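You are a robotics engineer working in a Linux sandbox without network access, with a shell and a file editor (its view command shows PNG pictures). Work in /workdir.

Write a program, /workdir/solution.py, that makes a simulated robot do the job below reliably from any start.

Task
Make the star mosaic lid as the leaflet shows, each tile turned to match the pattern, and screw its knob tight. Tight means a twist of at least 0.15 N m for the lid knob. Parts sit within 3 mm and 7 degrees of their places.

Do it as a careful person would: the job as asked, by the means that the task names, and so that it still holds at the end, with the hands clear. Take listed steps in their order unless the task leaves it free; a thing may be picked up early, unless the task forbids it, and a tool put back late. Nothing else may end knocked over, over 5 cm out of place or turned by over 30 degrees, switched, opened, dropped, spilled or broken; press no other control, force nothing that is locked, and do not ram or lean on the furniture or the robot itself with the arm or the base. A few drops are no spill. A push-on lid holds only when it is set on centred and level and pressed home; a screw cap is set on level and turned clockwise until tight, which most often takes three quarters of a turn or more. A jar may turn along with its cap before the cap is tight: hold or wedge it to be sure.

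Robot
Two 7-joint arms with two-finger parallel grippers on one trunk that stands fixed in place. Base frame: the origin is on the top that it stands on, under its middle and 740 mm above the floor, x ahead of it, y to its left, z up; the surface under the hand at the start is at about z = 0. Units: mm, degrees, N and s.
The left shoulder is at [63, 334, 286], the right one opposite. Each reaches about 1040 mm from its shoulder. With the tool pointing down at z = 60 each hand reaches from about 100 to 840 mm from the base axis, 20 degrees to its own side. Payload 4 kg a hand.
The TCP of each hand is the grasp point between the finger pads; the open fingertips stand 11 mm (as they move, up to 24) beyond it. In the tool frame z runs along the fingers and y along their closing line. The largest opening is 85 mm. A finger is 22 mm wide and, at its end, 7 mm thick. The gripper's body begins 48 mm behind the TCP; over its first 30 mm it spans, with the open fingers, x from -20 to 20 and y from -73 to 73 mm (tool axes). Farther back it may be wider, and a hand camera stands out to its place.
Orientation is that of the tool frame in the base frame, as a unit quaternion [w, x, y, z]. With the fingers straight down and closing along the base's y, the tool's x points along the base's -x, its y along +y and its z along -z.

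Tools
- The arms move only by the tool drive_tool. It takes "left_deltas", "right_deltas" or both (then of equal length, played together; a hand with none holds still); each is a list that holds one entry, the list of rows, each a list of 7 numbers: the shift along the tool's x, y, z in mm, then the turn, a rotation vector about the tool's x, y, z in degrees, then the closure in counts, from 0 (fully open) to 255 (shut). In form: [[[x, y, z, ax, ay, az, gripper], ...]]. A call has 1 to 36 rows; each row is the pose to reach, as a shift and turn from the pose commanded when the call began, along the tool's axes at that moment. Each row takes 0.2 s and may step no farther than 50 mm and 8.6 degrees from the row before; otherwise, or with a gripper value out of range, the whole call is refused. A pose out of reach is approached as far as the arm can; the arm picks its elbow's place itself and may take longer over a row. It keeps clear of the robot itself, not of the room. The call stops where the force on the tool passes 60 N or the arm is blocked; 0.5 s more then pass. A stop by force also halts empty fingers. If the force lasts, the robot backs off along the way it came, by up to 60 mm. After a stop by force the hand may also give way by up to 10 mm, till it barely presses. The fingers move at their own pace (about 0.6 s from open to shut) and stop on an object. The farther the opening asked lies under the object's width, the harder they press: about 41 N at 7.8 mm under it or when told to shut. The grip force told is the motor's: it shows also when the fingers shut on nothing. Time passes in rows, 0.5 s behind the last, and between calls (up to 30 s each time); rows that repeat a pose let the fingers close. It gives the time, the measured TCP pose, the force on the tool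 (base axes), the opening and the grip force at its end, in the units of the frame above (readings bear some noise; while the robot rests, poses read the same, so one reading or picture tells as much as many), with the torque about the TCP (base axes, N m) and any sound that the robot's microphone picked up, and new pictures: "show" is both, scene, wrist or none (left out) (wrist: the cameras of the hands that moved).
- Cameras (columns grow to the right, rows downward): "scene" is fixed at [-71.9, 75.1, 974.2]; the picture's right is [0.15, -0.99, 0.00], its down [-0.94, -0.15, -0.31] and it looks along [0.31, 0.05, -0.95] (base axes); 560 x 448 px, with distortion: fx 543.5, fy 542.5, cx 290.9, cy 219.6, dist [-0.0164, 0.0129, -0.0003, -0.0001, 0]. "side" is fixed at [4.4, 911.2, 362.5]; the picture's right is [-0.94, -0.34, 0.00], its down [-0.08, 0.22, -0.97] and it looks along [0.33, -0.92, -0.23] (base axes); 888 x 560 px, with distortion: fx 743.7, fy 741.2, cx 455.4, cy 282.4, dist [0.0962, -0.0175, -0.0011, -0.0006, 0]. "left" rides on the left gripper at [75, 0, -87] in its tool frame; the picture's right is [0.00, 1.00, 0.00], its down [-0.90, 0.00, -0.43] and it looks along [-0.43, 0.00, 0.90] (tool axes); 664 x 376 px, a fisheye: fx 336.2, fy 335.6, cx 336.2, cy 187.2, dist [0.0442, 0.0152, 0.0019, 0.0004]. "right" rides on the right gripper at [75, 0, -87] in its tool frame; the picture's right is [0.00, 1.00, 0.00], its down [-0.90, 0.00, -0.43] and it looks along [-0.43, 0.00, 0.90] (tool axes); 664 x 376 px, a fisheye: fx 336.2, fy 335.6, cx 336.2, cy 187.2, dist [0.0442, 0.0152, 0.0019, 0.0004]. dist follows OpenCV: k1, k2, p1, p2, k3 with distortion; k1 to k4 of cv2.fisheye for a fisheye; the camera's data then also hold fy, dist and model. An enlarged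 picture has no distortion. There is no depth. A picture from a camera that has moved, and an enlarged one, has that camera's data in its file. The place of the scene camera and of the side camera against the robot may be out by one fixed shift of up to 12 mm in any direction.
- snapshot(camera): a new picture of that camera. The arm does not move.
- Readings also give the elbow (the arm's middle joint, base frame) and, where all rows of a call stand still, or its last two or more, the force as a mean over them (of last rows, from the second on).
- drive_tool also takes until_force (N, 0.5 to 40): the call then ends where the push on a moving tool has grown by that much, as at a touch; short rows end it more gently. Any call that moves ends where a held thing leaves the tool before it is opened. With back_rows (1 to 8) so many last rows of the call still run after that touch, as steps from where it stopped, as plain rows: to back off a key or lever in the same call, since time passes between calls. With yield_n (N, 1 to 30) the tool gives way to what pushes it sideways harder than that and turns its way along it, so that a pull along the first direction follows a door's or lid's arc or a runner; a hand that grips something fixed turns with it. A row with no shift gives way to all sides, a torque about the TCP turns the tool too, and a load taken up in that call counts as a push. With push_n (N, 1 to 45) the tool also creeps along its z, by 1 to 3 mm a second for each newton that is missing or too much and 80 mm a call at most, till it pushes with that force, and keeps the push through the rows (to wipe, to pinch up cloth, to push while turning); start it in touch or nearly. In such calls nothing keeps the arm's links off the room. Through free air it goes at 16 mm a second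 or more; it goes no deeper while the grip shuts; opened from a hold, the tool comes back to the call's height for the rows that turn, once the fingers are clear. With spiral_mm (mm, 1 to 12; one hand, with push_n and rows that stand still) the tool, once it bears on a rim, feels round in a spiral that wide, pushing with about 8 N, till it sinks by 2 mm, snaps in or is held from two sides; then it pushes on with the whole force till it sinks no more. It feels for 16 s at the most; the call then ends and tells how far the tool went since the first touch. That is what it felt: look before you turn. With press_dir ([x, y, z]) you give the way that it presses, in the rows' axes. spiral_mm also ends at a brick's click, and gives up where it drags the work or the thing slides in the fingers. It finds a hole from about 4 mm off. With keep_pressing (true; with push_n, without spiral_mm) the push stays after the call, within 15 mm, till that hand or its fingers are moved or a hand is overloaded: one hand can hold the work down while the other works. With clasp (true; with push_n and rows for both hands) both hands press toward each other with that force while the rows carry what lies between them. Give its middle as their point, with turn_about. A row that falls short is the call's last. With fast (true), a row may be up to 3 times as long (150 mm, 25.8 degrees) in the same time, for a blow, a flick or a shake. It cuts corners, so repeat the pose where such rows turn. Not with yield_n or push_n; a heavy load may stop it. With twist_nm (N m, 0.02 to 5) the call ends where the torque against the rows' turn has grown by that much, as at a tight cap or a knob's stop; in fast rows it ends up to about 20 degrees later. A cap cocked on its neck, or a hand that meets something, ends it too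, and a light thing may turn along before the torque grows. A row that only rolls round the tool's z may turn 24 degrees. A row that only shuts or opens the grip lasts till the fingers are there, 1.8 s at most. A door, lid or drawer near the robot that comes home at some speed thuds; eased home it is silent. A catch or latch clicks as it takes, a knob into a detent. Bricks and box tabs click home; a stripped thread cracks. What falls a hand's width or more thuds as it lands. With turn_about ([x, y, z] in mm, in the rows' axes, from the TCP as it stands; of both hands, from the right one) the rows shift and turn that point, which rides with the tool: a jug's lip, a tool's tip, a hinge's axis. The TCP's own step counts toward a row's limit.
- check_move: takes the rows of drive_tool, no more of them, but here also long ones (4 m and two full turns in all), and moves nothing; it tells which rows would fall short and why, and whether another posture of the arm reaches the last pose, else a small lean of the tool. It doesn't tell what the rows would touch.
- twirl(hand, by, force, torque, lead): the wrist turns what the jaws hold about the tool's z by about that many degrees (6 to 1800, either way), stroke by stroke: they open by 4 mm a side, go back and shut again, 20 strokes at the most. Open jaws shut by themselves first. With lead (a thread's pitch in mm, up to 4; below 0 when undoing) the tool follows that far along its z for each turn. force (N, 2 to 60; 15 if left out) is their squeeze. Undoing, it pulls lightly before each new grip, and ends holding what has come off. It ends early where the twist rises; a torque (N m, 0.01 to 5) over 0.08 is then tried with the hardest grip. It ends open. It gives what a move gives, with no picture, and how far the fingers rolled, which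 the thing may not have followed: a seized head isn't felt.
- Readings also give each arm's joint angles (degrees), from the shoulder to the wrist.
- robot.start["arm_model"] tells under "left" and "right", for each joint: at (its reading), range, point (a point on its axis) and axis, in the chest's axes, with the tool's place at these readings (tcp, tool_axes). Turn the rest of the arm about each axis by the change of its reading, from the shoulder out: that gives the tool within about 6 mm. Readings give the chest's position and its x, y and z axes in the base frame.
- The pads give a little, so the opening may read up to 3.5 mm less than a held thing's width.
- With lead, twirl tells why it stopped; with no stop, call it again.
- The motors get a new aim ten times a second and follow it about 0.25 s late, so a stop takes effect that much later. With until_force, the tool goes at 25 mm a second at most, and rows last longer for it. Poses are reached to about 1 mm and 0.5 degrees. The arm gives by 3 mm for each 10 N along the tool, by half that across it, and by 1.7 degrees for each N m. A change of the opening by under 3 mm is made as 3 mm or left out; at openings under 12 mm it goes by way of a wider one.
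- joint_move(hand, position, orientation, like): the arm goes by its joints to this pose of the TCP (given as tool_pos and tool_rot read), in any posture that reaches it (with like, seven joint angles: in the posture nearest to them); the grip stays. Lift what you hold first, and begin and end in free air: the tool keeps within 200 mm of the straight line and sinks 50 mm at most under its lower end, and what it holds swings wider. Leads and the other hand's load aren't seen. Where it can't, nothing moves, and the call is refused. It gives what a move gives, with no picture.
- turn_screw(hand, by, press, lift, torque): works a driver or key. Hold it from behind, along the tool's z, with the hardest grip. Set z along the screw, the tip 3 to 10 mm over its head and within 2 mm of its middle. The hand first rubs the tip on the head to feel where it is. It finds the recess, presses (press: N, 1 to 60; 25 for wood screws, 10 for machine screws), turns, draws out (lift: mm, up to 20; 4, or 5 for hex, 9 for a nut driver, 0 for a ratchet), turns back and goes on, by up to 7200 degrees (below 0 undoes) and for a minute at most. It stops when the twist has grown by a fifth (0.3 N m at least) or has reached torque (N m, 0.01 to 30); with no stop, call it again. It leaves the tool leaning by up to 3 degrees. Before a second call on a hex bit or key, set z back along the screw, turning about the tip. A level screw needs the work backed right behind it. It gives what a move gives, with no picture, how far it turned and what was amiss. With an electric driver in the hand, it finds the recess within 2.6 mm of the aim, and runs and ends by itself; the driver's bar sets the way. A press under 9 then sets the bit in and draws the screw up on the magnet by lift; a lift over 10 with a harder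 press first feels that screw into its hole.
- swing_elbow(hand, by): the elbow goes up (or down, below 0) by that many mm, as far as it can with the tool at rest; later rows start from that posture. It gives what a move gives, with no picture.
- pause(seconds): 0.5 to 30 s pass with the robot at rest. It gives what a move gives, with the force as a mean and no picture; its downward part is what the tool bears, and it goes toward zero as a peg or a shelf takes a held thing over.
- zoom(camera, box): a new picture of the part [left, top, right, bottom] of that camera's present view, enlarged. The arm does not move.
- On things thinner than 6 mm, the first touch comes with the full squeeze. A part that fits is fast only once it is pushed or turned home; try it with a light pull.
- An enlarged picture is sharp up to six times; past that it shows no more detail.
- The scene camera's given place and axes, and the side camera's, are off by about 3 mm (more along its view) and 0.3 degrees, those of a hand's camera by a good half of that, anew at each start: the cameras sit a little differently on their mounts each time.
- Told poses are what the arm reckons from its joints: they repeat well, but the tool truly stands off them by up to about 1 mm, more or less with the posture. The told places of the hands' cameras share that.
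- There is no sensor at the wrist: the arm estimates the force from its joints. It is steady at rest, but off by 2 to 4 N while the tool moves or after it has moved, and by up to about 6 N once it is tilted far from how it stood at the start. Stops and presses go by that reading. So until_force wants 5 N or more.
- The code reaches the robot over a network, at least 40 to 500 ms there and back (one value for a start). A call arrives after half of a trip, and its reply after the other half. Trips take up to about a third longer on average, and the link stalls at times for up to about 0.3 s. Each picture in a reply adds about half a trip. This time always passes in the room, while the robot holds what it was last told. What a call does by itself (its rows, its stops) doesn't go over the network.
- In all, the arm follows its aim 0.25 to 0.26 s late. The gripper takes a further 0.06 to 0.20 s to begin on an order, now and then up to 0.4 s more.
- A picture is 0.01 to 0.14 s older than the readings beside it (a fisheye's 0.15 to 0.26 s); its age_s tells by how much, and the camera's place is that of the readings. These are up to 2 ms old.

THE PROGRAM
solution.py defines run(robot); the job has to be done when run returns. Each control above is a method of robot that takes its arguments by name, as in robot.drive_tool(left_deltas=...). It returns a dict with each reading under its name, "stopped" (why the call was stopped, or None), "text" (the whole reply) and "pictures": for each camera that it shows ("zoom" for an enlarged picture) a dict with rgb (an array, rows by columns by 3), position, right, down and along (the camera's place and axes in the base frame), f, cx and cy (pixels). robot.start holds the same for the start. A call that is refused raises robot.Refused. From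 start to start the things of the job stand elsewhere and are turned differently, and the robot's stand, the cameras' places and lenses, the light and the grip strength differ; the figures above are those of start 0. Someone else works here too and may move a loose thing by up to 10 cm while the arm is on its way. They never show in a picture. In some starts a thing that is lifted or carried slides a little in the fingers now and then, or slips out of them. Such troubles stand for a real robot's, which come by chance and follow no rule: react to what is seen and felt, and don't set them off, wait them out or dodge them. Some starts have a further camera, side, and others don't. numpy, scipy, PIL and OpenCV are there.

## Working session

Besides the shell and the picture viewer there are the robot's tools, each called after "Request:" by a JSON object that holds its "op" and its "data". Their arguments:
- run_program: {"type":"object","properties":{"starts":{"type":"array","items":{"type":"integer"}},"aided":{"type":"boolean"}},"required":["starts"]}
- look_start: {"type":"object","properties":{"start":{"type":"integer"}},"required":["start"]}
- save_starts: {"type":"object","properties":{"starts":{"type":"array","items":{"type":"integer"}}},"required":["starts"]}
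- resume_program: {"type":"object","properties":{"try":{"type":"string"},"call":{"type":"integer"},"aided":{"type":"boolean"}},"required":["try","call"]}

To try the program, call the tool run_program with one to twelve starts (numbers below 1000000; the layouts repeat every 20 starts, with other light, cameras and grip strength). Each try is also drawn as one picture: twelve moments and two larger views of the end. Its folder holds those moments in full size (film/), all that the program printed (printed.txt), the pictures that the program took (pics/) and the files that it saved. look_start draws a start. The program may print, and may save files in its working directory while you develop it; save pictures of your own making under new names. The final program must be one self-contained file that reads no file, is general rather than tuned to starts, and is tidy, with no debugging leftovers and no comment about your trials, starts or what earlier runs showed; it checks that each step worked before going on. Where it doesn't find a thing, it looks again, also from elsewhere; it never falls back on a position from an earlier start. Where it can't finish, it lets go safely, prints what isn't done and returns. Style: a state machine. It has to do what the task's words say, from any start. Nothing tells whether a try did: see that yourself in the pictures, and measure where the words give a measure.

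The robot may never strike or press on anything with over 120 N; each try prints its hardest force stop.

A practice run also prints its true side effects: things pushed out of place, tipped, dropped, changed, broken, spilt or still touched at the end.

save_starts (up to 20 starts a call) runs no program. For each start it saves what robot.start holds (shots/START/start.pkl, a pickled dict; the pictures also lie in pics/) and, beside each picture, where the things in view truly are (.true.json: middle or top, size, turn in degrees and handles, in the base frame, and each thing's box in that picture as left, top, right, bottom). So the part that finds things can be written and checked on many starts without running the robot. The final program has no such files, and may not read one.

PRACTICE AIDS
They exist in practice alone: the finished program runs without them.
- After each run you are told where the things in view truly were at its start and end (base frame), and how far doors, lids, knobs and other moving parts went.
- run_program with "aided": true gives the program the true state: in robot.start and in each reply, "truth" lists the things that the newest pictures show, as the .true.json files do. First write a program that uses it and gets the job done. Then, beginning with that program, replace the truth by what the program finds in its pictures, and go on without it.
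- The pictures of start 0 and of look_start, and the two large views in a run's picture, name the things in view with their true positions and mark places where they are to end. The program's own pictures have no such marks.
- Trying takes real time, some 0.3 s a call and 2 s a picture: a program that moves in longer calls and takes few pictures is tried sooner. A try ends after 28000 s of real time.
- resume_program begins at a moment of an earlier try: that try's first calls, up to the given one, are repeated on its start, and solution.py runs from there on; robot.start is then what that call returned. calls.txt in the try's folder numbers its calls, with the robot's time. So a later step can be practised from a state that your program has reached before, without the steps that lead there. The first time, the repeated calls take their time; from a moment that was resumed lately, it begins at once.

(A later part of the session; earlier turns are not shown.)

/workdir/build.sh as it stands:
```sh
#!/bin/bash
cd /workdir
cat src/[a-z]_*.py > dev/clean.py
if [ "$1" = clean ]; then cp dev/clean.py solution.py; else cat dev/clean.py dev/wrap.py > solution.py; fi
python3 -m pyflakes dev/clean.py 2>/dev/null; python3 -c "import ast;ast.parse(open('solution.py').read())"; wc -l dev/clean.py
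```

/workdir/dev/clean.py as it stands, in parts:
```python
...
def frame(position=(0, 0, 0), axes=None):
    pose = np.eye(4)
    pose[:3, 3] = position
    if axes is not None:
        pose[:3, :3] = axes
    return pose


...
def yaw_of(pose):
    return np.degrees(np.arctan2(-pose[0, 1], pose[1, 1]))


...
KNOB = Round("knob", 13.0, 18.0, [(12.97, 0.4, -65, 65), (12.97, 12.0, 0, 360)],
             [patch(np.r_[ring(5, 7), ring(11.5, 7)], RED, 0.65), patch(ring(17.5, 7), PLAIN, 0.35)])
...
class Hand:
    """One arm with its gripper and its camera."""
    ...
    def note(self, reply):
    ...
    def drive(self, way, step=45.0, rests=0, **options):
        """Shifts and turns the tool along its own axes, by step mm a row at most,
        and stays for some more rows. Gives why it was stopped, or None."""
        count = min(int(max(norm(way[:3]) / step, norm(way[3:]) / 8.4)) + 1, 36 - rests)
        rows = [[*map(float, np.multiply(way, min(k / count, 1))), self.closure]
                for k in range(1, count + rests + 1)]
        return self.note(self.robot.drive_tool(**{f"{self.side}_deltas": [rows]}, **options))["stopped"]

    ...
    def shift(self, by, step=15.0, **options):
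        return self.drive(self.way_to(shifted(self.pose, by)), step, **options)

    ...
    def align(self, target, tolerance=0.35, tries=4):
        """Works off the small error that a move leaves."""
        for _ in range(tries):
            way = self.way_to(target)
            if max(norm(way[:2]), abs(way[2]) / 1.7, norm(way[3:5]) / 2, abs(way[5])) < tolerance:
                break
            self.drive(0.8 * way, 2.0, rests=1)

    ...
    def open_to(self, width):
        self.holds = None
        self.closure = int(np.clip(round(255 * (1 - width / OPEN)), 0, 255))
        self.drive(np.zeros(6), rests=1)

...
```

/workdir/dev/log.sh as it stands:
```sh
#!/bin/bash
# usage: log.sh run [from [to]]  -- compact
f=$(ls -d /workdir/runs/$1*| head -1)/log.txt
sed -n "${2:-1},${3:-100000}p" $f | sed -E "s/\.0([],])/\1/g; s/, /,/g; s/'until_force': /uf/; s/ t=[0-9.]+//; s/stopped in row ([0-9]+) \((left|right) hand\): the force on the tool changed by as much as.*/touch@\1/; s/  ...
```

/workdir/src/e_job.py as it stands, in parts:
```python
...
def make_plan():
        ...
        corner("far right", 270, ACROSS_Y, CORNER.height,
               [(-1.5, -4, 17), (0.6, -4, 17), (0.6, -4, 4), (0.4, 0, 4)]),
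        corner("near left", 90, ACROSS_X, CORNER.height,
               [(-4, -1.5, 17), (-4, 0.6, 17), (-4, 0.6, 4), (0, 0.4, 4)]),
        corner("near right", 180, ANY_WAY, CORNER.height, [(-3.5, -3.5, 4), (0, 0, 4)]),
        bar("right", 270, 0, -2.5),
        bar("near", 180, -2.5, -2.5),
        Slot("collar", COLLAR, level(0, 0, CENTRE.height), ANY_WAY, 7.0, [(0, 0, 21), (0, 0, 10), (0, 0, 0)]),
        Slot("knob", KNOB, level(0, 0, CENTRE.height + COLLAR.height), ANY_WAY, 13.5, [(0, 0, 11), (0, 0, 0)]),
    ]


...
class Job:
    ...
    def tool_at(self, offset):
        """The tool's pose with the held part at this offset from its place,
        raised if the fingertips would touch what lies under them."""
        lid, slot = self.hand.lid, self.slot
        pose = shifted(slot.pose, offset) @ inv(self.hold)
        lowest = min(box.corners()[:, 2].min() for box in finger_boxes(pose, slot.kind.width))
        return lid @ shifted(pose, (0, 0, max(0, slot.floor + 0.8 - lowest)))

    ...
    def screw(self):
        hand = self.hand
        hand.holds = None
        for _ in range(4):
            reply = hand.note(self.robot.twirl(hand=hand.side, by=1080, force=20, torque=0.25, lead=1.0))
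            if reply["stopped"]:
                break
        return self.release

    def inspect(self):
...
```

Request:
{"op": "resume_program", "data": {"try": "011_start3", "call": 455}}

```text
start 3: the program ran to its end; ended at 991 s after 61 calls; force stops 0; side effects: none; picture: runs/012_start3/film.png
truly, at the start (base frame, mm): frame bar middle [217.0, 230.0, 44.0], turned -90.0 degrees; frame bar middle [275.0, 230.0, 44.0], turned -90.0 degrees; frame bar middle [333.0, 230.0, 44.0], turned -90.0 degrees; frame bar middle [391.0, 230.0, 44.0], turned -90.0 degrees; centre tile middle [282.0, -168.0, 34.0], turned -90.0 degrees; point tile middle [212.0, -100.0, 34.0], turned 0.0 degrees; point tile middle [212.0, -236.0, 34.0], turned -90.0 degrees; point tile middle [282.0, -236.0, 34.0], turned -180.0 degrees; point tile middle [352.0, -168.0, 34.0], turned -90.0 degrees; corner tile middle [212.0, -168.0, 34.0], turned 90.0 degrees; corner tile middle [282.0, -100.0, 34.0], turned 0.0 degrees; corner tile middle [352.0, -100.0, 34.0], turned -90.0 degrees; corner tile middle [352.0, -236.0, 34.0], turned 0.0 degrees; wooden collar middle [407.0, 60.0, 32.0], turned -90.0 degrees; lid knob middle [407.0, -10.0, 36.0], turned -90.0 degrees; mosaic lid leaflet middle [592.0, 4.0, 133.0], turned -90.0 degrees
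truly, at the end (base frame, mm): frame bar middle [220.0, 17.0, 47.0], turned -89.0 degrees; frame bar middle [264.0, 77.0, 47.0], turned 1.0 degrees; frame bar middle [280.0, -28.0, 47.0], turned 1.0 degrees; frame bar middle [325.0, 33.0, 47.0], turned -89.0 degrees; centre tile middle [273.0, 25.0, 46.0], turned -90.0 degrees; point tile middle [272.0, -6.0, 46.0], turned -180.0 degrees; point tile middle [242.0, 24.0, 46.0], turned 90.0 degrees; point tile middle [272.0, 55.0, 46.0], turned 1.0 degrees; point tile middle [303.0, 25.0, 46.0], turned -89.0 degrees; corner tile middle [242.0, -6.0, 46.0], turned -180.0 degrees; corner tile middle [303.0, -5.0, 46.0], turned -89.0 degrees; corner tile middle [242.0, 55.0, 46.0], turned 91.0 degrees; corner tile middle [302.0, 55.0, 46.0], turned 1.0 degrees; wooden collar middle [272.0, 25.0, 58.0], turned -90.0 degrees; lid knob middle [272.0, 25.0, 72.0], turned -79.0 degrees; lid blank middle [272.0, 25.0, 50.0], turned -89.0 degrees
start yaw 139.5 z 95.2 [0.34, -0.15, -0.22] [0.0, -1.4, -0.5] 38.9 
low yaw 139.5 z 90.2 [0.38, -0.12, -0.15] [0.2, -1.5, 0.6] 38.9 
free 8 yaw 131.3 z 90.4 [0.32, -0.02, -0.22] [0.0, -1.0, 0.3] 38.9 
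free 8 yaw 123.4 z 90.6 [0.4, -0.06, -0.34] [0.1, -0.8, -1.0] 38.9 
free -8 yaw 131.2 z 90.4 [0.23, -0.11, -0.27] [-0.8, -1.1, -0.5] 38.9 
free -8 yaw 139.1 z 90.1 [0.41, -0.25, -0.21] [-0.6, -1.9, -1.1] 38.9 
free 3 yaw 136.6 z 90.2 [0.25, -0.17, -0.21] [-0.5, -1.9, -1.1] 38.9 
shut yaw 136.5 z 90.2 [0.26, -0.2, -0.22] [-0.7, -2.0, -1.0] 26.0 
turn 2 yaw 134.6 z 90.2 [0.27, -0.28, 0.02] [-0.7, -1.6, -1.2] 26.0 
turn 2 yaw 132.8 z 90.2 [0.36, -0.23, -0.07] [-0.8, -2.0, -1.0] 26.0 
turn 2 yaw 130.7 z 90.2 [0.34, -0.23, -0.02] [-0.3, -2.5, -0.5] 26.0 
turn 2 yaw 128.7 z 90.2 [0.35, -0.14, -0.01] [-0.4, -2.4, -0.7] 26.0 
turn 2 yaw 126.5 z 90.2 [0.25, -0.11, -0.07] [-1.5, -0.6, 0.2] 26.0 
turn 2 yaw 124.6 z 90.2 [0.04, -0.03, -0.15] [-0.4, -0.8, -0.3] 25.5 
turn 2 yaw 122.6 z 90.2 [0.04, -0.05, -0.13] [-0.3, -0.9, -0.5] 25.5 
turn 2 yaw 120.7 z 90.2 [0.06, -0.05, -0.2] [-0.9, -0.4, -0.4] 25.5 
turn 2 yaw 118.4 z 90.2 [-0.01, -0.1, -0.24] [-0.7, -0.3, -0.3] 25.2 
turn 2 yaw 116.6 z 90.2 [0.12, -0.18, -0.09] [-1.4, -0.9, 0.4] 25.5 
turn -2 yaw 118.2 z 90.2 [0.23, -0.28, -0.35] [-1.5, -0.4, -0.7] 25.5 
turn -2 yaw 120.0 z 90.2 [0.19, -0.21, -0.4] [-1.3, -0.6, 0.0] 25.5 
turn -2 yaw 122.3 z 90.2 [0.27, -0.28, -0.26] [-1.4, 0.0, -0.7] 25.5 
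turn -2 yaw 124.0 z 90.2 [0.18, -0.17, -0.21] [-0.9, 0.1, -1.3] 25.5 
turn -2 yaw 126.1 z 90.2 [0.09, -0.14, -0.21] [-1.0, 0.2, -1.1] 25.5 
turn -2 yaw 128.0 z 90.2 [0.19, -0.27, -0.15] [-1.3, -0.2, -1.1] 25.5 
turn -2 yaw 129.9 z 90.2 [0.2, -0.21, -0.13] [-1.1, -0.7, -1.5] 25.5 
turn -2 yaw 132.2 z 90.2 [0.21, -0.13, -0.08] [-0.4, -0.7, -1.0] 25.5 
turn -2 yaw 134.3 z 90.2 [0.42, -0.21, -0.19] [-0.6, -1.7, -1.2] 25.5 
turn -2 yaw 136.4 z 90.2 [0.37, -0.1, -0.09] [-0.5, -1.2, -0.9] 25.5 
turn -2 yaw 138.1 z 90.2 [0.45, -0.14, -0.08] [-0.6, -1.6, -0.9] 25.5 
turn -2 yaw 140.3 z 90.3 [0.63, -0.23, -0.1] [-0.6, -2.3, -0.5] 25.5 
open yaw 140.3 z 90.3 [0.46, -0.21, -0.05] [-0.3, -2.2, -1.0] 40.0
```

```bash
cd /workdir && cat > dev/ex5.py <<'E'
def run(robot):
    st=dict(robot.start); st['pictures']={s:dict(position=[0,0,0],right=[1,0,0],down=[0,1,0],along=[0,0,1]) for s in('left','right')}
    class R:
        start=st
        def __getattr__(s,n): return getattr(robot,n)
    h=Hand(R(),'right'); h.closure=140
    def m(tag):
        r=robot.snapshot(camera='right'); t=r['truth']; t=t['things'] if isinstance(t,dict) else t
        print(tag,'tool yaw %.1f'%yaw_of(h.pose),'z %.1f'%h.pose[2,3],[{k:v for k,v in q.items() if k not in('box','name','size')} for q in t if 'knob' in q['name']])
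    def tw(**k):
        r=h.note(robot.twirl(hand='right',**k)); print(k,{a:r.get(a) for a in('clock','fingers rolled','strokes','stopped','sound','right_moment')}); m('')
    m('start'); h.shift((0,0,-5),2)
    tw(by=90,force=20,torque=0.25,lead=1)
    tw(by=90,force=20,torque=0.25,lead=1)
    tw(by=-40,force=60)
    tw(by=90,force=20,torque=0.15,lead=1)
    tw(by=90,force=20,torque=0.2,lead=1)
    tw(by=90,force=20,torque=0.3,lead=1)
    tw(by=90,force=20,torque=0.45,lead=1)
    h.open_to(0)
    for t in (0.15,0.25,0.4,0.6):
        s=h.drive(np.array([0,0,0,0,0,16]),twist_nm=t); m(f'drive {t} {s}')
    h.open_to(40)
    tw(by=90,force=20,torque=0.8,lead=1)
    tw(by=90,force=60,torque=2,lead=1)
E
cat dev/clean.py dev/ex5.py > solution.py
```

```text
(no output)
```

Request:
{"op": "resume_program", "data": {"try": "011_start3", "call": 455, "aided": true}}

```text
start 3: the program ran to its end; ended at 1058 s after 30 calls; force stops 0; side effects: none; picture: runs/013_start3/film.png
truly, at the start (base frame, mm): frame bar middle [217.0, 230.0, 44.0], turned -90.0 degrees; frame bar middle [275.0, 230.0, 44.0], turned -90.0 degrees; frame bar middle [333.0, 230.0, 44.0], turned -90.0 degrees; frame bar middle [391.0, 230.0, 44.0], turned -90.0 degrees; centre tile middle [282.0, -168.0, 34.0], turned -90.0 degrees; point tile middle [212.0, -100.0, 34.0], turned 0.0 degrees; point tile middle [212.0, -236.0, 34.0], turned -90.0 degrees; point tile middle [282.0, -236.0, 34.0], turned -180.0 degrees; point tile middle [352.0, -168.0, 34.0], turned -90.0 degrees; corner tile middle [212.0, -168.0, 34.0], turned 90.0 degrees; corner tile middle [282.0, -100.0, 34.0], turned 0.0 degrees; corner tile middle [352.0, -100.0, 34.0], turned -90.0 degrees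; corner tile middle [352.0, -236.0, 34.0], turned 0.0 degrees; wooden collar middle [407.0, 60.0, 32.0], turned -90.0 degrees; lid knob middle [407.0, -10.0, 36.0], turned -90.0 degrees; mosaic lid leaflet middle [592.0, 4.0, 133.0], turned -90.0 degrees
truly, at the end (base frame, mm): frame bar middle [219.0, 19.0, 47.0], turned -90.0 degrees; frame bar middle [265.0, 78.0, 47.0], turned 0.0 degrees; frame bar middle [279.0, -28.0, 47.0], turned 0.0 degrees; frame bar middle [325.0, 32.0, 47.0], turned -91.0 degrees; centre tile middle [273.0, 25.0, 46.0], turned -91.0 degrees; point tile middle [272.0, -6.0, 46.0], turned 179.0 degrees; point tile middle [241.0, 25.0, 46.0], turned 90.0 degrees; point tile middle [272.0, 55.0, 46.0], turned 0.0 degrees; point tile middle [303.0, 25.0, 46.0], turned -91.0 degrees; corner tile middle [242.0, -5.0, 46.0], turned 180.0 degrees; corner tile middle [302.0, -5.0, 46.0], turned -90.0 degrees; corner tile middle [242.0, 55.0, 46.0], turned 90.0 degrees; corner tile middle [302.0, 55.0, 46.0], turned 0.0 degrees; wooden collar middle [272.0, 25.0, 58.0], turned -91.0 degrees; lid knob middle [272.0, 25.0, 72.0], turned -114.0 degrees; lid blank middle [272.0, 25.0, 50.0], turned -91.0 degrees
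the twist at the wrist rose to the torque asked for', 'sound': None, 'right_moment': [0.26, -0.27, -0.23]}
 tool yaw 117.5 z 90.0 [{'centre': [272.0, 25.0, 72.0], 'yaw': -100.0, 'tilt': 0, 'foot_top_z': [63.0, 80.0]}]
{'by': 90, 'force': 20, 'torque': 0.2, 'lead': 1} {'clock': 987.6, 'fingers rolled': 2.0, 'strokes': 2, 'stopped': 'the twist at the wrist rose to the torque asked for', 'sound': None, 'right_moment': [0.29, -0.02, -0.37]}
 tool yaw 112.4 z 90.1 [{'centre': [272.0, 25.0, 72.0], 'yaw': -105.0, 'tilt': 0, 'foot_top_z': [63.0, 80.0]}]
{'by': 90, 'force': 20, 'torque': 0.3, 'lead': 1} {'clock': 999.4, 'fingers rolled': 2.0, 'strokes': 2, 'stopped': 'the twist at the wrist rose to the torque asked for', 'sound': None, 'right_moment': [0.5, 0.13, -0.16]}
 tool yaw 106.3 z 90.0 [{'centre': [272.0, 25.0, 72.0], 'yaw': -109.0, 'tilt': 0, 'foot_top_z': [63.0, 80.0]}]
{'by': 90, 'force': 20, 'torque': 0.45, 'lead': 1} {'clock': 1013.7, 'fingers rolled': 36.0, 'strokes': 2, 'stopped': 'the twist at the wrist rose to the torque asked for', 'sound': None, 'right_moment': [0.42, -0.15, -0.31]}
 tool yaw 63.3 z 90.1 [{'centre': [272.0, 25.0, 72.0], 'yaw': -111.0, 'tilt': 0, 'foot_top_z': [63.0, 80.0]}]
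drive 0.15 stopped in row 2 (right hand): the torque grew by the amount asked; the commanded pose is now the measured one tool yaw 60.7 z 90.1 [{'centre': [272.0, 25.0, 72.0], 'yaw': -111.0, 'tilt': 0, 'foot_top_z': [63.0, 80.0]}]
drive 0.25 stopped in row 2 (right hand): the torque grew by the amount asked; the commanded pose is now the measured one tool yaw 56.6 z 90.2 [{'centre': [272.0, 25.0, 72.0], 'yaw': -111.0, 'tilt': 0, 'foot_top_z': [63.0, 80.0]}]
drive 0.4 None tool yaw 41.4 z 90.2 [{'centre': [272.0, 25.0, 72.0], 'yaw': -112.0, 'tilt': 0, 'foot_top_z': [63.0, 80.0]}]
drive 0.6 None tool yaw 25.7 z 90.5 [{'centre': [272.0, 25.0, 72.0], 'yaw': -113.0, 'tilt': 0, 'foot_top_z': [63.0, 80.0]}]
{'by': 90, 'force': 20, 'torque': 0.8, 'lead': 1} {'clock': 1043.0, 'fingers rolled': 90.0, 'strokes': 2, 'stopped': None, 'sound': None, 'right_moment': [0.35, -0.28, -0.32]}
 tool yaw 55.5 z 90.6 [{'centre': [272.0, 25.0, 72.0], 'yaw': -113.0, 'tilt': 0, 'foot_top_z': [63.0, 80.0]}]
{'by': 90, 'force': 60, 'torque': 2, 'lead': 1} {'clock': 1058.2, 'fingers rolled': 90.0, 'strokes': 2, 'stopped': None, 'sound': None, 'right_moment': [0.39, -0.09, -0.15]}
 tool yaw 26.0 z 90.7 [{'centre': [272.0, 25.0, 72.0], 'yaw': -114.0, 'tilt': 0, 'foot_top_z': [63.0, 80.0]}]
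```

```bash
cd /workdir; head -9 runs/013_start3/printed.txt | cut -c1-260
```

```text
start tool yaw 139.5 z 95.2 [{'centre': [272.0, 25.0, 72.0], 'yaw': -100.0, 'tilt': 0, 'foot_top_z': [63.0, 80.0]}]
{'by': 90, 'force': 20, 'torque': 0.25, 'lead': 1} {'clock': 938.6, 'fingers rolled': 2.0, 'strokes': 2, 'stopped': 'the twist at the wrist rose to the torque asked for', 'sound': None, 'right_moment': [0.3, -0.1, -0.14]}
 tool yaw 134.7 z 90.1 [{'centre': [272.0, 25.0, 72.0], 'yaw': -101.0, 'tilt': 0, 'foot_top_z': [63.0, 80.0]}]
{'by': 90, 'force': 20, 'torque': 0.25, 'lead': 1} {'clock': 951.4, 'fingers rolled': 18.0, 'strokes': 2, 'stopped': 'the twist at the wrist rose to the torque asked for', 'sound': None, 'right_moment': [0.28, 0.0, -0.16]}
 tool yaw 113.0 z 90.1 [{'centre': [272.0, 25.0, 72.0], 'yaw': -104.0, 'tilt': 0, 'foot_top_z': [63.0, 80.0]}]
{'by': -40, 'force': 60} {'clock': 964.6, 'fingers rolled': -7.0, 'strokes': 2, 'stopped': 'it turns too hard, or the strokes slip, at about 0.35 N m', 'sound': None, 'right_moment': [0.38, -0.24, -0.24]}
 tool yaw 119.6 z 90.0 [{'centre': [272.0, 25.0, 72.0], 'yaw': -97.0, 'tilt': 0, 'foot_top_z': [63.0, 80.0]}]
{'by': 90, 'force': 20, 'torque': 0.15, 'lead': 1} {'clock': 976.1, 'fingers rolled': 1.0, 'strokes': 2, 'stopped': 'the twist at the wrist rose to the torque asked for', 'sound': None, 'right_moment': [0.26, -0.27, -0.23]}
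 tool yaw 117.5 z 90.0 [{'centre': [272.0, 25.0, 72.0], 'yaw': -100.0, 'tilt': 0, 'foot_top_z': [63.0, 80.0]}]
```

```bash
cd /workdir && python3 - <<'E'
s=open('src/e_job.py').read()
s=s.replace("ANY_WAY, 13.5, [(0, 0, 11), (0, 0, 0)]","ANY_WAY, 15.5, [(0, 0, 11), (0, 0, 0)]")
s=s.replace("""        for _ in range(4):
            reply = hand.note(self.robot.twirl(hand=hand.side, by=1080, force=20, torque=0.25, lead=1.0))
            if reply["stopped"]:
                break
        return self.release
""","""        for _ in range(8):
            reply = hand.note(self.robot.twirl(hand=hand.side, by=640, force=20, torque=0.25, lead=1.0))
            if reply["stopped"] and reply["fingers rolled"] < 45:
                break
            hand.open_to(KNOB.width + 12)
            hand.align(frame(self.tool_at((0, 0, 0))[:3, 3], hand.pose[:3, :3]), 0.6, 2)
        return self.release
""")
open('src/e_job.py','w').write(s)
E
./build.sh
```

```text
960 dev/clean.py
```

Request:
{"op": "run_program", "data": {"starts": [15,0,9,13,17,18]}}

```text
start 15: the program ran to its end; ended at 1215 s after 545 calls; force stops 0; side effects: none; picture: runs/014_start15/film.png
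truly, at the start (base frame, mm): frame bar middle [217.0, 280.0, 44.0], turned -90.0 degrees; frame bar middle [275.0, 280.0, 44.0], turned -90.0 degrees; frame bar middle [333.0, 280.0, 44.0], turned -90.0 degrees; frame bar middle [391.0, 280.0, 44.0], turned -90.0 degrees; centre tile middle [282.0, -118.0, 34.0], turned -90.0 degrees; point tile middle [212.0, -50.0, 34.0], turned 0.0 degrees; point tile middle [212.0, -186.0, 34.0], turned -90.0 degrees; point tile middle [282.0, -186.0, 34.0], turned -180.0 degrees; point tile middle [352.0, -118.0, 34.0], turned -90.0 degrees; corner tile middle [212.0, -118.0, 34.0], turned 90.0 degrees; corner tile middle [282.0, -50.0, 34.0], turned 0.0 degrees; corner tile middle [352.0, -50.0, 34.0], turned -90.0 degrees; corner tile middle [352.0, -186.0, 34.0], turned 0.0 degrees; wooden collar middle [407.0, 110.0, 32.0], turned -90.0 degrees; lid knob middle [407.0, 40.0, 36.0], turned -90.0 degrees; mosaic lid leaflet middle [597.0, 117.0, 133.0], turned -90.0 degrees
truly, at the end (base frame, mm): frame bar middle [219.0, 68.0, 47.0], turned -90.0 degrees; frame bar middle [264.0, 128.0, 47.0], turned 0.0 degrees; frame bar middle [325.0, 83.0, 47.0], turned -89.0 degrees; frame bar middle [280.0, 22.0, 47.0], turned 1.0 degrees; centre tile middle [272.0, 75.0, 46.0], turned -90.0 degrees; point tile middle [272.0, 105.0, 46.0], turned 0.0 degrees; point tile middle [272.0, 44.0, 46.0], turned -179.0 degrees; point tile middle [303.0, 75.0, 46.0], turned -89.0 degrees; point tile middle [242.0, 75.0, 46.0], turned 90.0 degrees; corner tile middle [242.0, 45.0, 46.0], turned -180.0 degrees; corner tile middle [302.0, 106.0, 46.0], turned 0.0 degrees; corner tile middle [242.0, 105.0, 46.0], turned 90.0 degrees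; corner tile middle [303.0, 45.0, 46.0], turned -90.0 degrees; wooden collar middle [272.0, 75.0, 58.0], turned -90.0 degrees; lid knob middle [272.0, 75.0, 72.0], turned -102.0 degrees; white tray middle [177.0, -735.0, 15.0], turned -90.0 degrees
calls 545 real 966 {('seeking', 3): 2, ('grasping', 3): 2, ('seeking', 6): 2, ('seeking', 13): 3}

start 0: the program ran to its end; ended at 862 s after 488 calls; force stops 0; side effects: none; picture: runs/014_start0/film.png
truly, at the start (base frame, mm): frame bar middle [217.0, 330.0, 44.0], turned -90.0 degrees; frame bar middle [275.0, 330.0, 44.0], turned -90.0 degrees; frame bar middle [333.0, 330.0, 44.0], turned -90.0 degrees; frame bar middle [391.0, 330.0, 44.0], turned -90.0 degrees; centre tile middle [282.0, -68.0, 34.0], turned -90.0 degrees; point tile middle [212.0, 0.0, 34.0], turned 0.0 degrees; point tile middle [212.0, -136.0, 34.0], turned -90.0 degrees; point tile middle [282.0, -136.0, 34.0], turned -180.0 degrees; point tile middle [352.0, -68.0, 34.0], turned -90.0 degrees; corner tile middle [212.0, -68.0, 34.0], turned 90.0 degrees; corner tile middle [282.0, 0.0, 34.0], turned 0.0 degrees; corner tile middle [352.0, 0.0, 34.0], turned -90.0 degrees; corner tile middle [352.0, -136.0, 34.0], turned 0.0 degrees; wooden collar middle [407.0, 160.0, 32.0], turned -90.0 degrees; lid knob middle [407.0, 90.0, 36.0], turned -90.0 degrees; mosaic lid leaflet middle [583.0, 216.0, 133.0], turned -89.0 degrees
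truly, at the end (base frame, mm): frame bar middle [217.0, 330.0, 44.0], turned -90.0 degrees; frame bar middle [325.0, 133.0, 47.0], turned -90.0 degrees; frame bar middle [333.0, 330.0, 44.0], turned -90.0 degrees; frame bar middle [265.0, 178.0, 47.0], turned -180.0 degrees; centre tile middle [273.0, 125.0, 46.0], turned -91.0 degrees; point tile middle [303.0, 125.0, 46.0], turned -90.0 degrees; point tile middle [241.0, 125.0, 46.0], turned 90.0 degrees; point tile middle [271.0, 94.0, 46.0], turned 180.0 degrees; point tile middle [272.0, 156.0, 46.0], turned 0.0 degrees; corner tile middle [303.0, 95.0, 46.0], turned -90.0 degrees; corner tile middle [302.0, 155.0, 46.0], turned -1.0 degrees; corner tile middle [253.0, 136.0, 60.0], turned 75.0 degrees; corner tile middle [253.0, 48.0, 42.0], turned 38.0 degrees; wooden collar middle [407.0, 160.0, 32.0], turned -90.0 degrees; lid knob middle [407.0, 90.0, 36.0], turned -90.0 degrees; white tray middle [177.0, -685.0, 15.0], turned -90.0 degrees
Stopped: looking failed for the near left corner tile
Not done: near left corner tile, near right corner tile, right bar, near bar, collar, knob
calls 488 real 581 {('placing', 4): 2, ('seeking', 9): 8, ('grasping', 9): 2, ('placing', 9): 2, ('holding', 9): 2, ('looking', 9): 5}

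start 9: the program ran to its end; ended at 292 s after 159 calls; force stops 0; side effects: none; picture: runs/014_start9/film.png
truly, at the start (base frame, mm): frame bar middle [217.0, 180.0, 44.0], turned -90.0 degrees; frame bar middle [275.0, 180.0, 44.0], turned -90.0 degrees; frame bar middle [333.0, 180.0, 44.0], turned -90.0 degrees; frame bar middle [391.0, 180.0, 44.0], turned -90.0 degrees; centre tile middle [282.0, -218.0, 34.0], turned -90.0 degrees; point tile middle [212.0, -150.0, 34.0], turned 0.0 degrees; point tile middle [212.0, -286.0, 34.0], turned -90.0 degrees; point tile middle [282.0, -286.0, 34.0], turned -180.0 degrees; point tile middle [352.0, -218.0, 34.0], turned -90.0 degrees; corner tile middle [212.0, -218.0, 34.0], turned 90.0 degrees; corner tile middle [282.0, -150.0, 34.0], turned 0.0 degrees; corner tile middle [352.0, -150.0, 34.0], turned -90.0 degrees; corner tile middle [352.0, -286.0, 34.0], turned 0.0 degrees; wooden collar middle [407.0, 10.0, 32.0], turned -90.0 degrees; lid knob middle [407.0, -60.0, 36.0], turned -90.0 degrees; mosaic lid leaflet middle [585.0, -39.0, 133.0], turned -91.0 degrees
truly, at the end (base frame, mm): frame bar middle [217.0, 180.0, 44.0], turned -90.0 degrees; frame bar middle [275.0, 180.0, 44.0], turned -90.0 degrees; frame bar middle [265.0, 28.0, 47.0], turned -1.0 degrees; frame bar middle [325.0, -18.0, 47.0], turned -91.0 degrees; centre tile middle [271.0, -25.0, 46.0], turned -91.0 degrees; point tile middle [212.0, -150.0, 34.0], turned 0.0 degrees; point tile middle [212.0, -286.0, 34.0], turned -90.0 degrees; point tile middle [282.0, -286.0, 34.0], turned -180.0 degrees; point tile middle [352.0, -218.0, 34.0], turned -90.0 degrees; corner tile middle [212.0, -218.0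, 34.0], turned 90.0 degrees; corner tile middle [282.0, -150.0, 34.0], turned 0.0 degrees; corner tile middle [352.0, -150.0, 34.0], turned -90.0 degrees; corner tile middle [352.0, -286.0, 34.0], turned 0.0 degrees; wooden collar middle [407.0, 10.0, 32.0], turned -90.0 degrees; lid knob middle [407.0, -60.0, 36.0], turned -90.0 degrees
Stopped: it found no way there; nothing moved
Not done: far point tile, left point tile, right point tile, near point tile, far left corner tile, far right corner tile, near left corner tile, near right corner tile, right bar, near bar, collar, knob
calls 158 real 202 {}

start 13: the program ran to its end; ended at 955 s after 461 calls; force stops 0; side effects: none; picture: runs/014_start13/film.png
truly, at the start (base frame, mm): frame bar middle [217.0, 230.0, 44.0], turned -90.0 degrees; frame bar middle [275.0, 230.0, 44.0], turned -90.0 degrees; frame bar middle [333.0, 230.0, 44.0], turned -90.0 degrees; frame bar middle [391.0, 230.0, 44.0], turned -90.0 degrees; centre tile middle [282.0, -168.0, 34.0], turned -90.0 degrees; point tile middle [212.0, -100.0, 34.0], turned 0.0 degrees; point tile middle [212.0, -236.0, 34.0], turned -90.0 degrees; point tile middle [282.0, -236.0, 34.0], turned -180.0 degrees; point tile middle [352.0, -168.0, 34.0], turned -90.0 degrees; corner tile middle [212.0, -168.0, 34.0], turned 90.0 degrees; corner tile middle [282.0, -100.0, 34.0], turned 0.0 degrees; corner tile middle [352.0, -100.0, 34.0], turned -90.0 degrees; corner tile middle [352.0, -236.0, 34.0], turned 0.0 degrees; wooden collar middle [407.0, 60.0, 32.0], turned -90.0 degrees; lid knob middle [407.0, -10.0, 36.0], turned -90.0 degrees; mosaic lid leaflet middle [584.0, 93.0, 133.0], turned -91.0 degrees
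truly, at the end (base frame, mm): frame bar middle [219.0, 18.0, 47.0], turned -90.0 degrees; frame bar middle [264.0, 78.0, 47.0], turned 1.0 degrees; frame bar middle [279.0, -27.0, 47.0], turned -180.0 degrees; frame bar middle [325.0, 33.0, 47.0], turned -89.0 degrees; centre tile middle [272.0, 25.0, 46.0], turned -90.0 degrees; point tile middle [272.0, 55.0, 46.0], turned 0.0 degrees; point tile middle [272.0, -5.0, 46.0], turned -180.0 degrees; point tile middle [242.0, 25.0, 46.0], turned 90.0 degrees; point tile middle [303.0, 25.0, 46.0], turned -89.0 degrees; corner tile middle [242.0, 55.0, 46.0], turned 90.0 degrees; corner tile middle [302.0, 55.0, 46.0], turned 1.0 degrees; corner tile middle [303.0, -5.0, 46.0], turned -90.0 degrees; corner tile middle [242.0, -5.0, 46.0], turned -180.0 degrees; wooden collar middle [272.0, 25.0, 58.0], turned -90.0 degrees; lid knob middle [272.0, 25.0, 72.0], turned -101.0 degrees; white tray middle [177.0, -785.0, 15.0], turned -90.0 degrees
calls 461 real 836 {}

start 17: the program ran to its end; ended at 1114 s after 599 calls; force stops 0; side effects: none; picture: runs/014_start17/film.png
truly, at the start (base frame, mm): frame bar middle [217.0, 230.0, 44.0], turned -90.0 degrees; frame bar middle [275.0, 230.0, 44.0], turned -90.0 degrees; frame bar middle [333.0, 230.0, 44.0], turned -90.0 degrees; frame bar middle [391.0, 230.0, 44.0], turned -90.0 degrees; centre tile middle [282.0, -168.0, 34.0], turned -90.0 degrees; point tile middle [212.0, -100.0, 34.0], turned 0.0 degrees; point tile middle [212.0, -236.0, 34.0], turned -90.0 degrees; point tile middle [282.0, -236.0, 34.0], turned -180.0 degrees; point tile middle [352.0, -168.0, 34.0], turned -90.0 degrees; corner tile middle [212.0, -168.0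, 34.0], turned 90.0 degrees; corner tile middle [282.0, -100.0, 34.0], turned 0.0 degrees; corner tile middle [352.0, -100.0, 34.0], turned -90.0 degrees; corner tile middle [352.0, -236.0, 34.0], turned 0.0 degrees; wooden collar middle [407.0, 60.0, 32.0], turned -90.0 degrees; lid knob middle [407.0, -10.0, 36.0], turned -90.0 degrees; lid blank middle [272.0, 25.0, 50.0], turned -90.0 degrees
truly, at the end (base frame, mm): frame bar middle [280.0, -27.0, 47.0], turned -179.0 degrees; frame bar middle [265.0, 78.0, 47.0], turned -180.0 degrees; frame bar middle [298.0, 163.0, 34.0], turned -105.0 degrees; frame bar middle [325.0, 33.0, 47.0], turned -89.0 degrees; centre tile middle [272.0, 25.0, 46.0], turned -89.0 degrees; point tile middle [271.0, 56.0, 46.0], turned 0.0 degrees; point tile middle [272.0, -5.0, 46.0], turned -179.0 degrees; point tile middle [302.0, 25.0, 46.0], turned -89.0 degrees; point tile middle [241.0, 25.0, 46.0], turned 90.0 degrees; corner tile middle [242.0, -5.0, 46.0], turned -180.0 degrees; corner tile middle [301.0, 56.0, 46.0], turned 0.0 degrees; corner tile middle [241.0, 55.0, 46.0], turned 90.0 degrees; corner tile middle [303.0, -5.0, 46.0], turned -89.0 degrees; wooden collar middle [407.0, 60.0, 32.0], turned -90.0 degrees; lid knob middle [407.0, -10.0, 36.0], turned -90.0 degrees; white tray middle [177.0, -785.0, 15.0], turned -90.0 degrees
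Stopped: looking failed for the near bar
Not done: near bar, collar, knob
calls 599 real 742 {('seeking', 3): 2, ('grasping', 3): 2, ('seeking', 4): 2, ('grasping', 4): 2, ('placing', 4): 2, ('seeking', 6): 2, ('seeking', 11): 3, ('grasping', 11): 2, ('placing', 11): 2, ('looking', 12): 5, ('seeking', 12): 5}

start 18: the program ran to its end; ended at 1033 s after 536 calls; force stops 0; side effects: none; picture: runs/014_start18/film.png
truly, at the start (base frame, mm): frame bar middle [267.0, 180.0, 44.0], turned -90.0 degrees; frame bar middle [325.0, 180.0, 44.0], turned -90.0 degrees; frame bar middle [383.0, 180.0, 44.0], turned -90.0 degrees; frame bar middle [441.0, 180.0, 44.0], turned -90.0 degrees; centre tile middle [332.0, -218.0, 34.0], turned -90.0 degrees; point tile middle [262.0, -150.0, 34.0], turned 0.0 degrees; point tile middle [262.0, -286.0, 34.0], turned -90.0 degrees; point tile middle [332.0, -286.0, 34.0], turned 180.0 degrees; point tile middle [402.0, -218.0, 34.0], turned -90.0 degrees; corner tile middle [262.0, -218.0, 34.0], turned 90.0 degrees; corner tile middle [332.0, -150.0, 34.0], turned 0.0 degrees; corner tile middle [402.0, -150.0, 34.0], turned -90.0 degrees; corner tile middle [402.0, -286.0, 34.0], turned 0.0 degrees; wooden collar middle [457.0, 10.0, 32.0], turned -90.0 degrees; lid knob middle [457.0, -60.0, 36.0], turned -90.0 degrees; mosaic lid leaflet middle [640.0, -62.0, 133.0], turned -91.0 degrees
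truly, at the end (base frame, mm): frame bar middle [329.0, -78.0, 47.0], turned 180.0 degrees; frame bar middle [375.0, -18.0, 47.0], turned -90.0 degrees; frame bar middle [387.0, 93.0, 34.0], turned -117.0 degrees; frame bar middle [315.0, 28.0, 47.0], turned 180.0 degrees; centre tile middle [323.0, -25.0, 46.0], turned -91.0 degrees; point tile middle [322.0, 6.0, 46.0], turned 0.0 degrees; point tile middle [291.0, -25.0, 46.0], turned 90.0 degrees; point tile middle [322.0, -55.0, 46.0], turned 180.0 degrees; point tile middle [353.0, -25.0, 46.0], turned -90.0 degrees; corner tile middle [291.0, -55.0, 46.0], turned -180.0 degrees; corner tile middle [353.0, 5.0, 46.0], turned 0.0 degrees; corner tile middle [292.0, 6.0, 46.0], turned 90.0 degrees; corner tile middle [353.0, -55.0, 46.0], turned -90.0 degrees; wooden collar middle [457.0, 10.0, 32.0], turned -90.0 degrees; lid knob middle [457.0, -60.0, 36.0], turned -90.0 degrees
Stopped: looking failed for the near bar
Not done: near bar, collar, knob
calls 536 real 699 {('seeking', 11): 3, ('grasping', 11): 2, ('placing', 11): 2, ('looking', 12): 5, ('seeking', 12): 4}
```

```bash
cd /workdir; for r in 014_start17 014_start18; do echo == $r; n=$(grep -n "SEEK right bar" runs/$r/log.txt | head -1 | cut -d: -f1); W=170 dev/log.sh $r $n $((n+52)) | sed -E 's/ j=\[[^]]*\]//; s/like=.*//'; done
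```

```text
== 014_start17
SEEK right bar
 #421 l n=2 d=[-0.1,0.2,-51.2,-0,-0,0,0] -> p=[272.2,25.7,175.9] F=[-0.7,0.9,0.1] w=85.3
 #422 l JOINT -> p=[331.4,229.4,174.5] 
 #423 l n=2 d=[-0,-0.2,51.6,0.2,0.1,-0.1,0] -> p=[331.4,229.2,123] F=[0.1,0.7,0.7] w=85.3
 #424 l n=2 d=[0,0,0,0,0,0,165] -> p=[331.5,229.4,123.2] F=[0.1,0.6,0.6] w=30.4
 #426 zoom left
 search ['frame bar'] 0.76@[63,205,88]
 fit frame bar n=9 lid:[ 62.64 204.43 -2.9 0.01 -0.04 89.75] vs guess:[ 0.03 -0.11 0.09 -0.02 -0.03 0.4 ] e=0.88 c=0.92
GRASP right bar
 #427 l n=1 d=[-1.1,-1.3,9.5,-0.3,-0.2,-2.2,165] -> p=[332.8,230.3,114.1] F=[-0.1,1,1.5] w=30.4
 #428 l n=13 d=[-0.1,-0.1,38.4,0,-0,0,165] {uf9.0} -> p=[332.8,230.5,75.1] F=[-1.3,0.5,2.4] w=30.4
 #429 l n=2 d=[0,0,0,0,0,0,255] -> p=[332.8,230.5,75.3] F=[-2,0.3,2.4] w=13.9
BRING right bar
 #430 l n=4 d=[-0.1,0.1,-51,-0,-0,0,255] -> p=[333.1,230.1,126.7] F=[-0.4,0,0.1] w=13.9
 #431 l n=11 d=[259.1,56.2,0.1,0.1,0,90.1,255] -> p=[308.7,112.9,126.8] F=[0.9,1.9,1.4] w=0.0 STOP stopped in row 6 (left hand): the held thing 
 RAISED Slipped 
RECOVER right bar
 #432 l n=2 d=[0,0,0,0,0,0,0] -> p=[309.2,112.8,126.7] F=[1.3,1.5,1.5] w=85.3
SEEK right bar
 #433 l n=1 d=[-0,0.2,3.8,0.3,0.1,-0,0] -> p=[308,112.9,122.5] F=[1.3,1.1,0.3] w=85.3
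 #434 l n=2 d=[0,0,0,0,0,0,165] -> p=[308.3,113.1,123.1] F=[-0.5,1.5,1] w=30.4
 #436 zoom left
 search ['frame bar'] 0.79@[-4,54,-1] 0.60@[53,44,91] 0.50@[8,97,77]
 fit frame bar n=9 lid:[ 7.77 97.71 -1.27 -0. 0. 74.98] vs guess:[ 0.52 -0.33 1.73 -0. 0.01 -0.93] e=0.36 c=0.53
SEEK right bar
 #437 l n=2 d=[-0.1,-0,-51.9,-0,0,0,165] -> p=[308.4,113.2,174.6] F=[0.2,0.4,-0.7] w=30.4
 #438 l JOINT -> p=[399.6,520.4,290.1] 
 #439 r JOINT -> p=[217.1,228.3,174.9] 
 #440 r n=2 d=[0.5,0.1,51.4,-0,0.2,-0.1,0] -> p=[217.7,229.6,123] F=[0.9,0.8,0.7] w=85.3
 #441 r n=2 d=[0,0,0,0,0,0,165] -> p=[217.6,229.2,123.6] F=[1.1,0.7,0.8] w=29.9
 #443 zoom right
 search ['frame bar'] 0.81@[-54,205,89]
 fit frame bar n=9 lid:[-53.91 204.92 -2.72 0. -0.01 89.85] vs guess:[ 0.02 0.04 0.28 0. -0.01 0.31] e=0.96 c=0.95
GRASP right bar
 #444 r n=1 d=[0.1,-1.2,9.9,-0.1,-0.2,2.7,165] -> p=[216.3,229.3,113.3] F=[0.9,0.5,0.8] w=29.9
 #445 r n=13 d=[-0,-0.2,37.6,0,0,0,165] {uf9.0} -> p=[216.1,228.7,76.6] F=[1.4,1,1] w=29.9
 #446 r n=2 d=[0.5,0.2,0.7,0.3,0,-0.1,165] -> p=[216.5,229.6,75.3] F=[1,2,0.6] w=29.9
 #447 r n=2 d=[0,0,0,0,0,0,255] -> p=[216.4,229.6,75.6] F=[1,1.9,0.6] w=13.9
BRING right bar
 #448 r n=4 d=[-0.1,-0.2,-51.6,0,-0,-0,255] -> p=[215.9,229.5,126.8] F=[0.1,1.5,-0.4] w=13.9
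 #449 r n=11 d=[-259.9,63.2,-0.3,-0.1,0.2,89.7,255] -> p=[279.5,-30.5,127.9] F=[0.2,1.2,0.4] w=13.9
 #451 zoom right
 fit frame bar n=9 lid:[ 7.75 -54.79 49.64 0.12 -0.26 0.62] vs guess:[ 0.29 0.06 1.24 0. -0.14 0.25] e=0.80 c=0.81
 lid moved [-0.31 0.78 0. 0. 0. 0.31] e=0.80
INSERT right bar
 #452 r n=20 d=[-0.3,-0.6,38.4,-0,0,-0,255] {uf9.0} -> p=[279.7,-29.6,89.4] F=[0.4,-0.4,1.7] w=13.9
 #453 r n=2 d=[-0.5,-0,0.2,-0,-0.1,-0.3,255] -> p=[279.7,-29.7,89.2] F=[0.5,-1,1.7] w=13.9
 #454 r n=2 d=[-0.5,-0.1,-0,-0.1,-0.1,0,255] -> p=[278.4,-29.8,89.1] F=[1.4,-0.8,1.4] w=13.9
 #455 r n=2 d=[0.6,-0.2,-0.1,-0.1,-0.1,0,255] -> p=[279.1,-28.8,88.8] F=[1.6,-0.8,1.2] w=13.9
 #456 r n=2 d=[0,0.6,-0.3,0.3,0.2,0,255] -> p=[279.1,-30.3,88.8] F=[1,0.6,0.7] w=13.9
 #457 r n=3 d=[0,-2.5,0,-0,-0,0,255] {uf9.0} -> p=[278.8,-27.4,89.8] F=[0.5,0.2,-0.8] w=13.9
 #458 r n=16 d=[-0,0,15.5,-0,0,0,255] {uf15.0} -> p=[279.1,-27.5,78.7] F=[0.3,-1.8,11.3] w=13.9
RELEASE right bar
== 014_start18
SEEK right bar
 #368 l n=2 d=[-0.1,0.2,-50.6,-0,0,0,0] -> p=[322.4,-25.3,175] F=[1.5,0.3,-0.7] w=84.9
 #369 l JOINT -> p=[381.7,179.5,175.2] 
 #370 l n=2 d=[-0.7,-0.3,52.2,-0,-0.2,0.2,0] -> p=[382.4,180.7,122.4] F=[0.2,-0.6,0] w=84.9
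 #371 l n=2 d=[0,0,0,0,0,0,165] -> p=[382.3,180.8,122.3] F=[0.1,-0.8,0] w=30.3
 #373 zoom left
 search ['frame bar'] 0.90@[60,205,89]
 fit frame bar n=9 lid:[ 59.46 204.1 -2.36 -0.04 -0. 89.98] vs guess:[-0.54 0.25 0.65 -0.02 0.02 0.12] e=0.86 c=0.97
GRASP right bar
 #374 l n=1 d=[1.8,-0.6,8.5,-0,-0.2,-1.7,165] -> p=[382.9,179.2,114.3] F=[0.2,0.4,0.9] w=30.3
 #375 l n=13 d=[0.7,0.1,38.5,-0,-0,-0,165] {uf9.0} -> p=[383.1,178.5,75.4] F=[0.9,0.3,0.1] w=30.3
 #376 l n=2 d=[-0.3,0.2,-0.4,0,0.5,0.2,165] -> p=[383.2,178.8,75.7] F=[0.8,0.5,-0.7] w=30.3
 #377 l n=2 d=[0,0,0,0,0,0,255] -> p=[383.2,178.7,75.7] F=[0.9,0.5,-0.3] w=14.1
BRING right bar
 #378 l n=4 d=[0.2,-0.1,-51,0,0,0,255] -> p=[382.8,178.6,127.3] F=[0.8,-0.9,-0.1] w=14.1
 #379 l n=11 d=[259.2,51.1,0.9,-0.1,0,89.7,255] -> p=[359.4,61.6,127.7] F=[1.3,-0.5,-1.3] w=0.0 STOP stopped in row 6 (left hand): the held thi
 RAISED Slipped 
RECOVER right bar
 #380 l n=2 d=[0,0,0,0,0,0,0] -> p=[359.4,61.5,127.6] F=[0.8,-0.6,-1.1] w=84.9
SEEK right bar
 #381 l n=1 d=[-0.2,0.1,4.6,0.1,0,-0,0] -> p=[359.1,61.5,122.5] F=[0.5,0.2,-0.5] w=84.9
 #382 l n=2 d=[0,0,0,0,0,0,165] -> p=[359.2,61.7,122.5] F=[0.4,0.2,-0.4] w=30.3
 #384 zoom left
 search ['frame bar'] 0.82@[-4,54,0] 0.68@[54,42,89] 0.58@[55,92,63]
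 fit frame bar n=9 lid:[55.95 92.85 -3.32 -0.02 -0. 63.34] vs guess:[ 0.22 -0.12 -0.32 -0. 0.01 0.28] e=0.34 c=0.61
SEEK right bar
 #385 l n=2 d=[-0,0.1,-52.5,0,-0,0,165] -> p=[359.7,61.6,176.3] F=[0.2,0.4,-0.7] w=30.3
 #386 l JOINT -> p=[265.7,179.3,174.7] 
 #387 l n=2 d=[-0.2,-0.2,51.7,0.1,-0.1,-0.1,165] -> p=[265.7,179,123.1] F=[0.7,-0.8,0.3] w=30.3
 #388 l n=2 d=[0,0,0,0,0,0,165] -> p=[265.7,179.2,123.5] F=[0.6,-0.9,0.1] w=30.3
 #390 zoom left
 search ['frame bar'] 0.86@[-57,204,89]
 fit frame bar n=9 lid:[-56.41 203.56 -2.22 -0.03 0. 89.91] vs guess:[-0.83 0.48 0.8 -0.01 0.02 -0.07] e=0.83 c=0.96
GRASP right bar
 #391 l n=1 d=[0.1,-1.3,9.6,0.1,-0.1,-1.5,165] -> p=[266.5,179.2,113.7] F=[0.9,-0.6,0.7] w=30.3
 #392 l n=13 d=[0.4,-0.3,37.9,0,-0,-0,165] {uf9.0} -> p=[267.5,179.5,76] F=[1.3,0.3,0.2] w=30.3
 #393 l n=2 d=[0.4,0.4,0.1,-0.1,0.3,0,165] -> p=[267.3,178.5,75.8] F=[1.1,0,0.6] w=30.3
 #394 l n=2 d=[-0.4,0.3,-0,0.1,-0.1,0,165] -> p=[267.3,178.5,75.8] F=[1,0.1,0.6] w=30.3
 #395 l n=2 d=[0,0,0,0,0,0,255] -> p=[266.3,179,75.7] F=[0.9,0.3,0.6] w=14.1
BRING right bar
 #396 l n=4 d=[0.1,0.1,-51,0,0,0,255] -> p=[267.1,178.7,127.3] F=[1,1.1,0] w=14.1
 #397 l n=11 d=[258.2,-63.6,0.9,-0,-0.1,89.9,255] -> p=[329.4,-79.5,125.3] F=[0.6,0.8,0.3] w=14.1
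 #399 zoom left
 fit frame bar n=9 lid:[ 8.63 -54.36 47.3 -0.12 -0.64 -0.4 ] vs guess:[ 0.69 -0.06 0.19 0. -0.29 -0.39] e=0.60 c=0.80
 lid moved [ 0.18 -0.01 0. 0. 0. -0.06] e=0.94
INSERT right bar
 #400 l n=2 d=[0.4,-0.7,-0,-0.1,0.3,0,255] -> p=[329,-79.7,125.5] F=[0.4,1,-0.4] w=14.1
 #401 l n=19 d=[-0,-0.4,36.8,-0,0,-0,255] {uf9.0} -> p=[329,-80.2,89.2] F=[0.6,0.7,0.6] w=14.1
 #402 l n=3 d=[-0,2.5,0,-0,0,-0,255] {uf9.0} -> p=[328.1,-77.8,88.9] F=[1.4,0.7,-0.4] w=14.1
 #403 l n=16 d=[0,-0.1,15.5,0,0,-0,255] {uf15.0} -> p=[328.6,-78.2,78.6] F=[1,3,10.9] w=14.1
RELEASE right bar
 #404 l n=2 d=[0,0,0,0,0,0,192] -> p=[328.4,-78.3,78.6] F=[1.9,0.3,0] w=20.7
 #405 l n=3 d=[0.1,0.2,-35.4,-0,0,0,192] -> p=[328.5,-77.5,109.7] F=[1.7,0.1,-0.9] w=20.7
```

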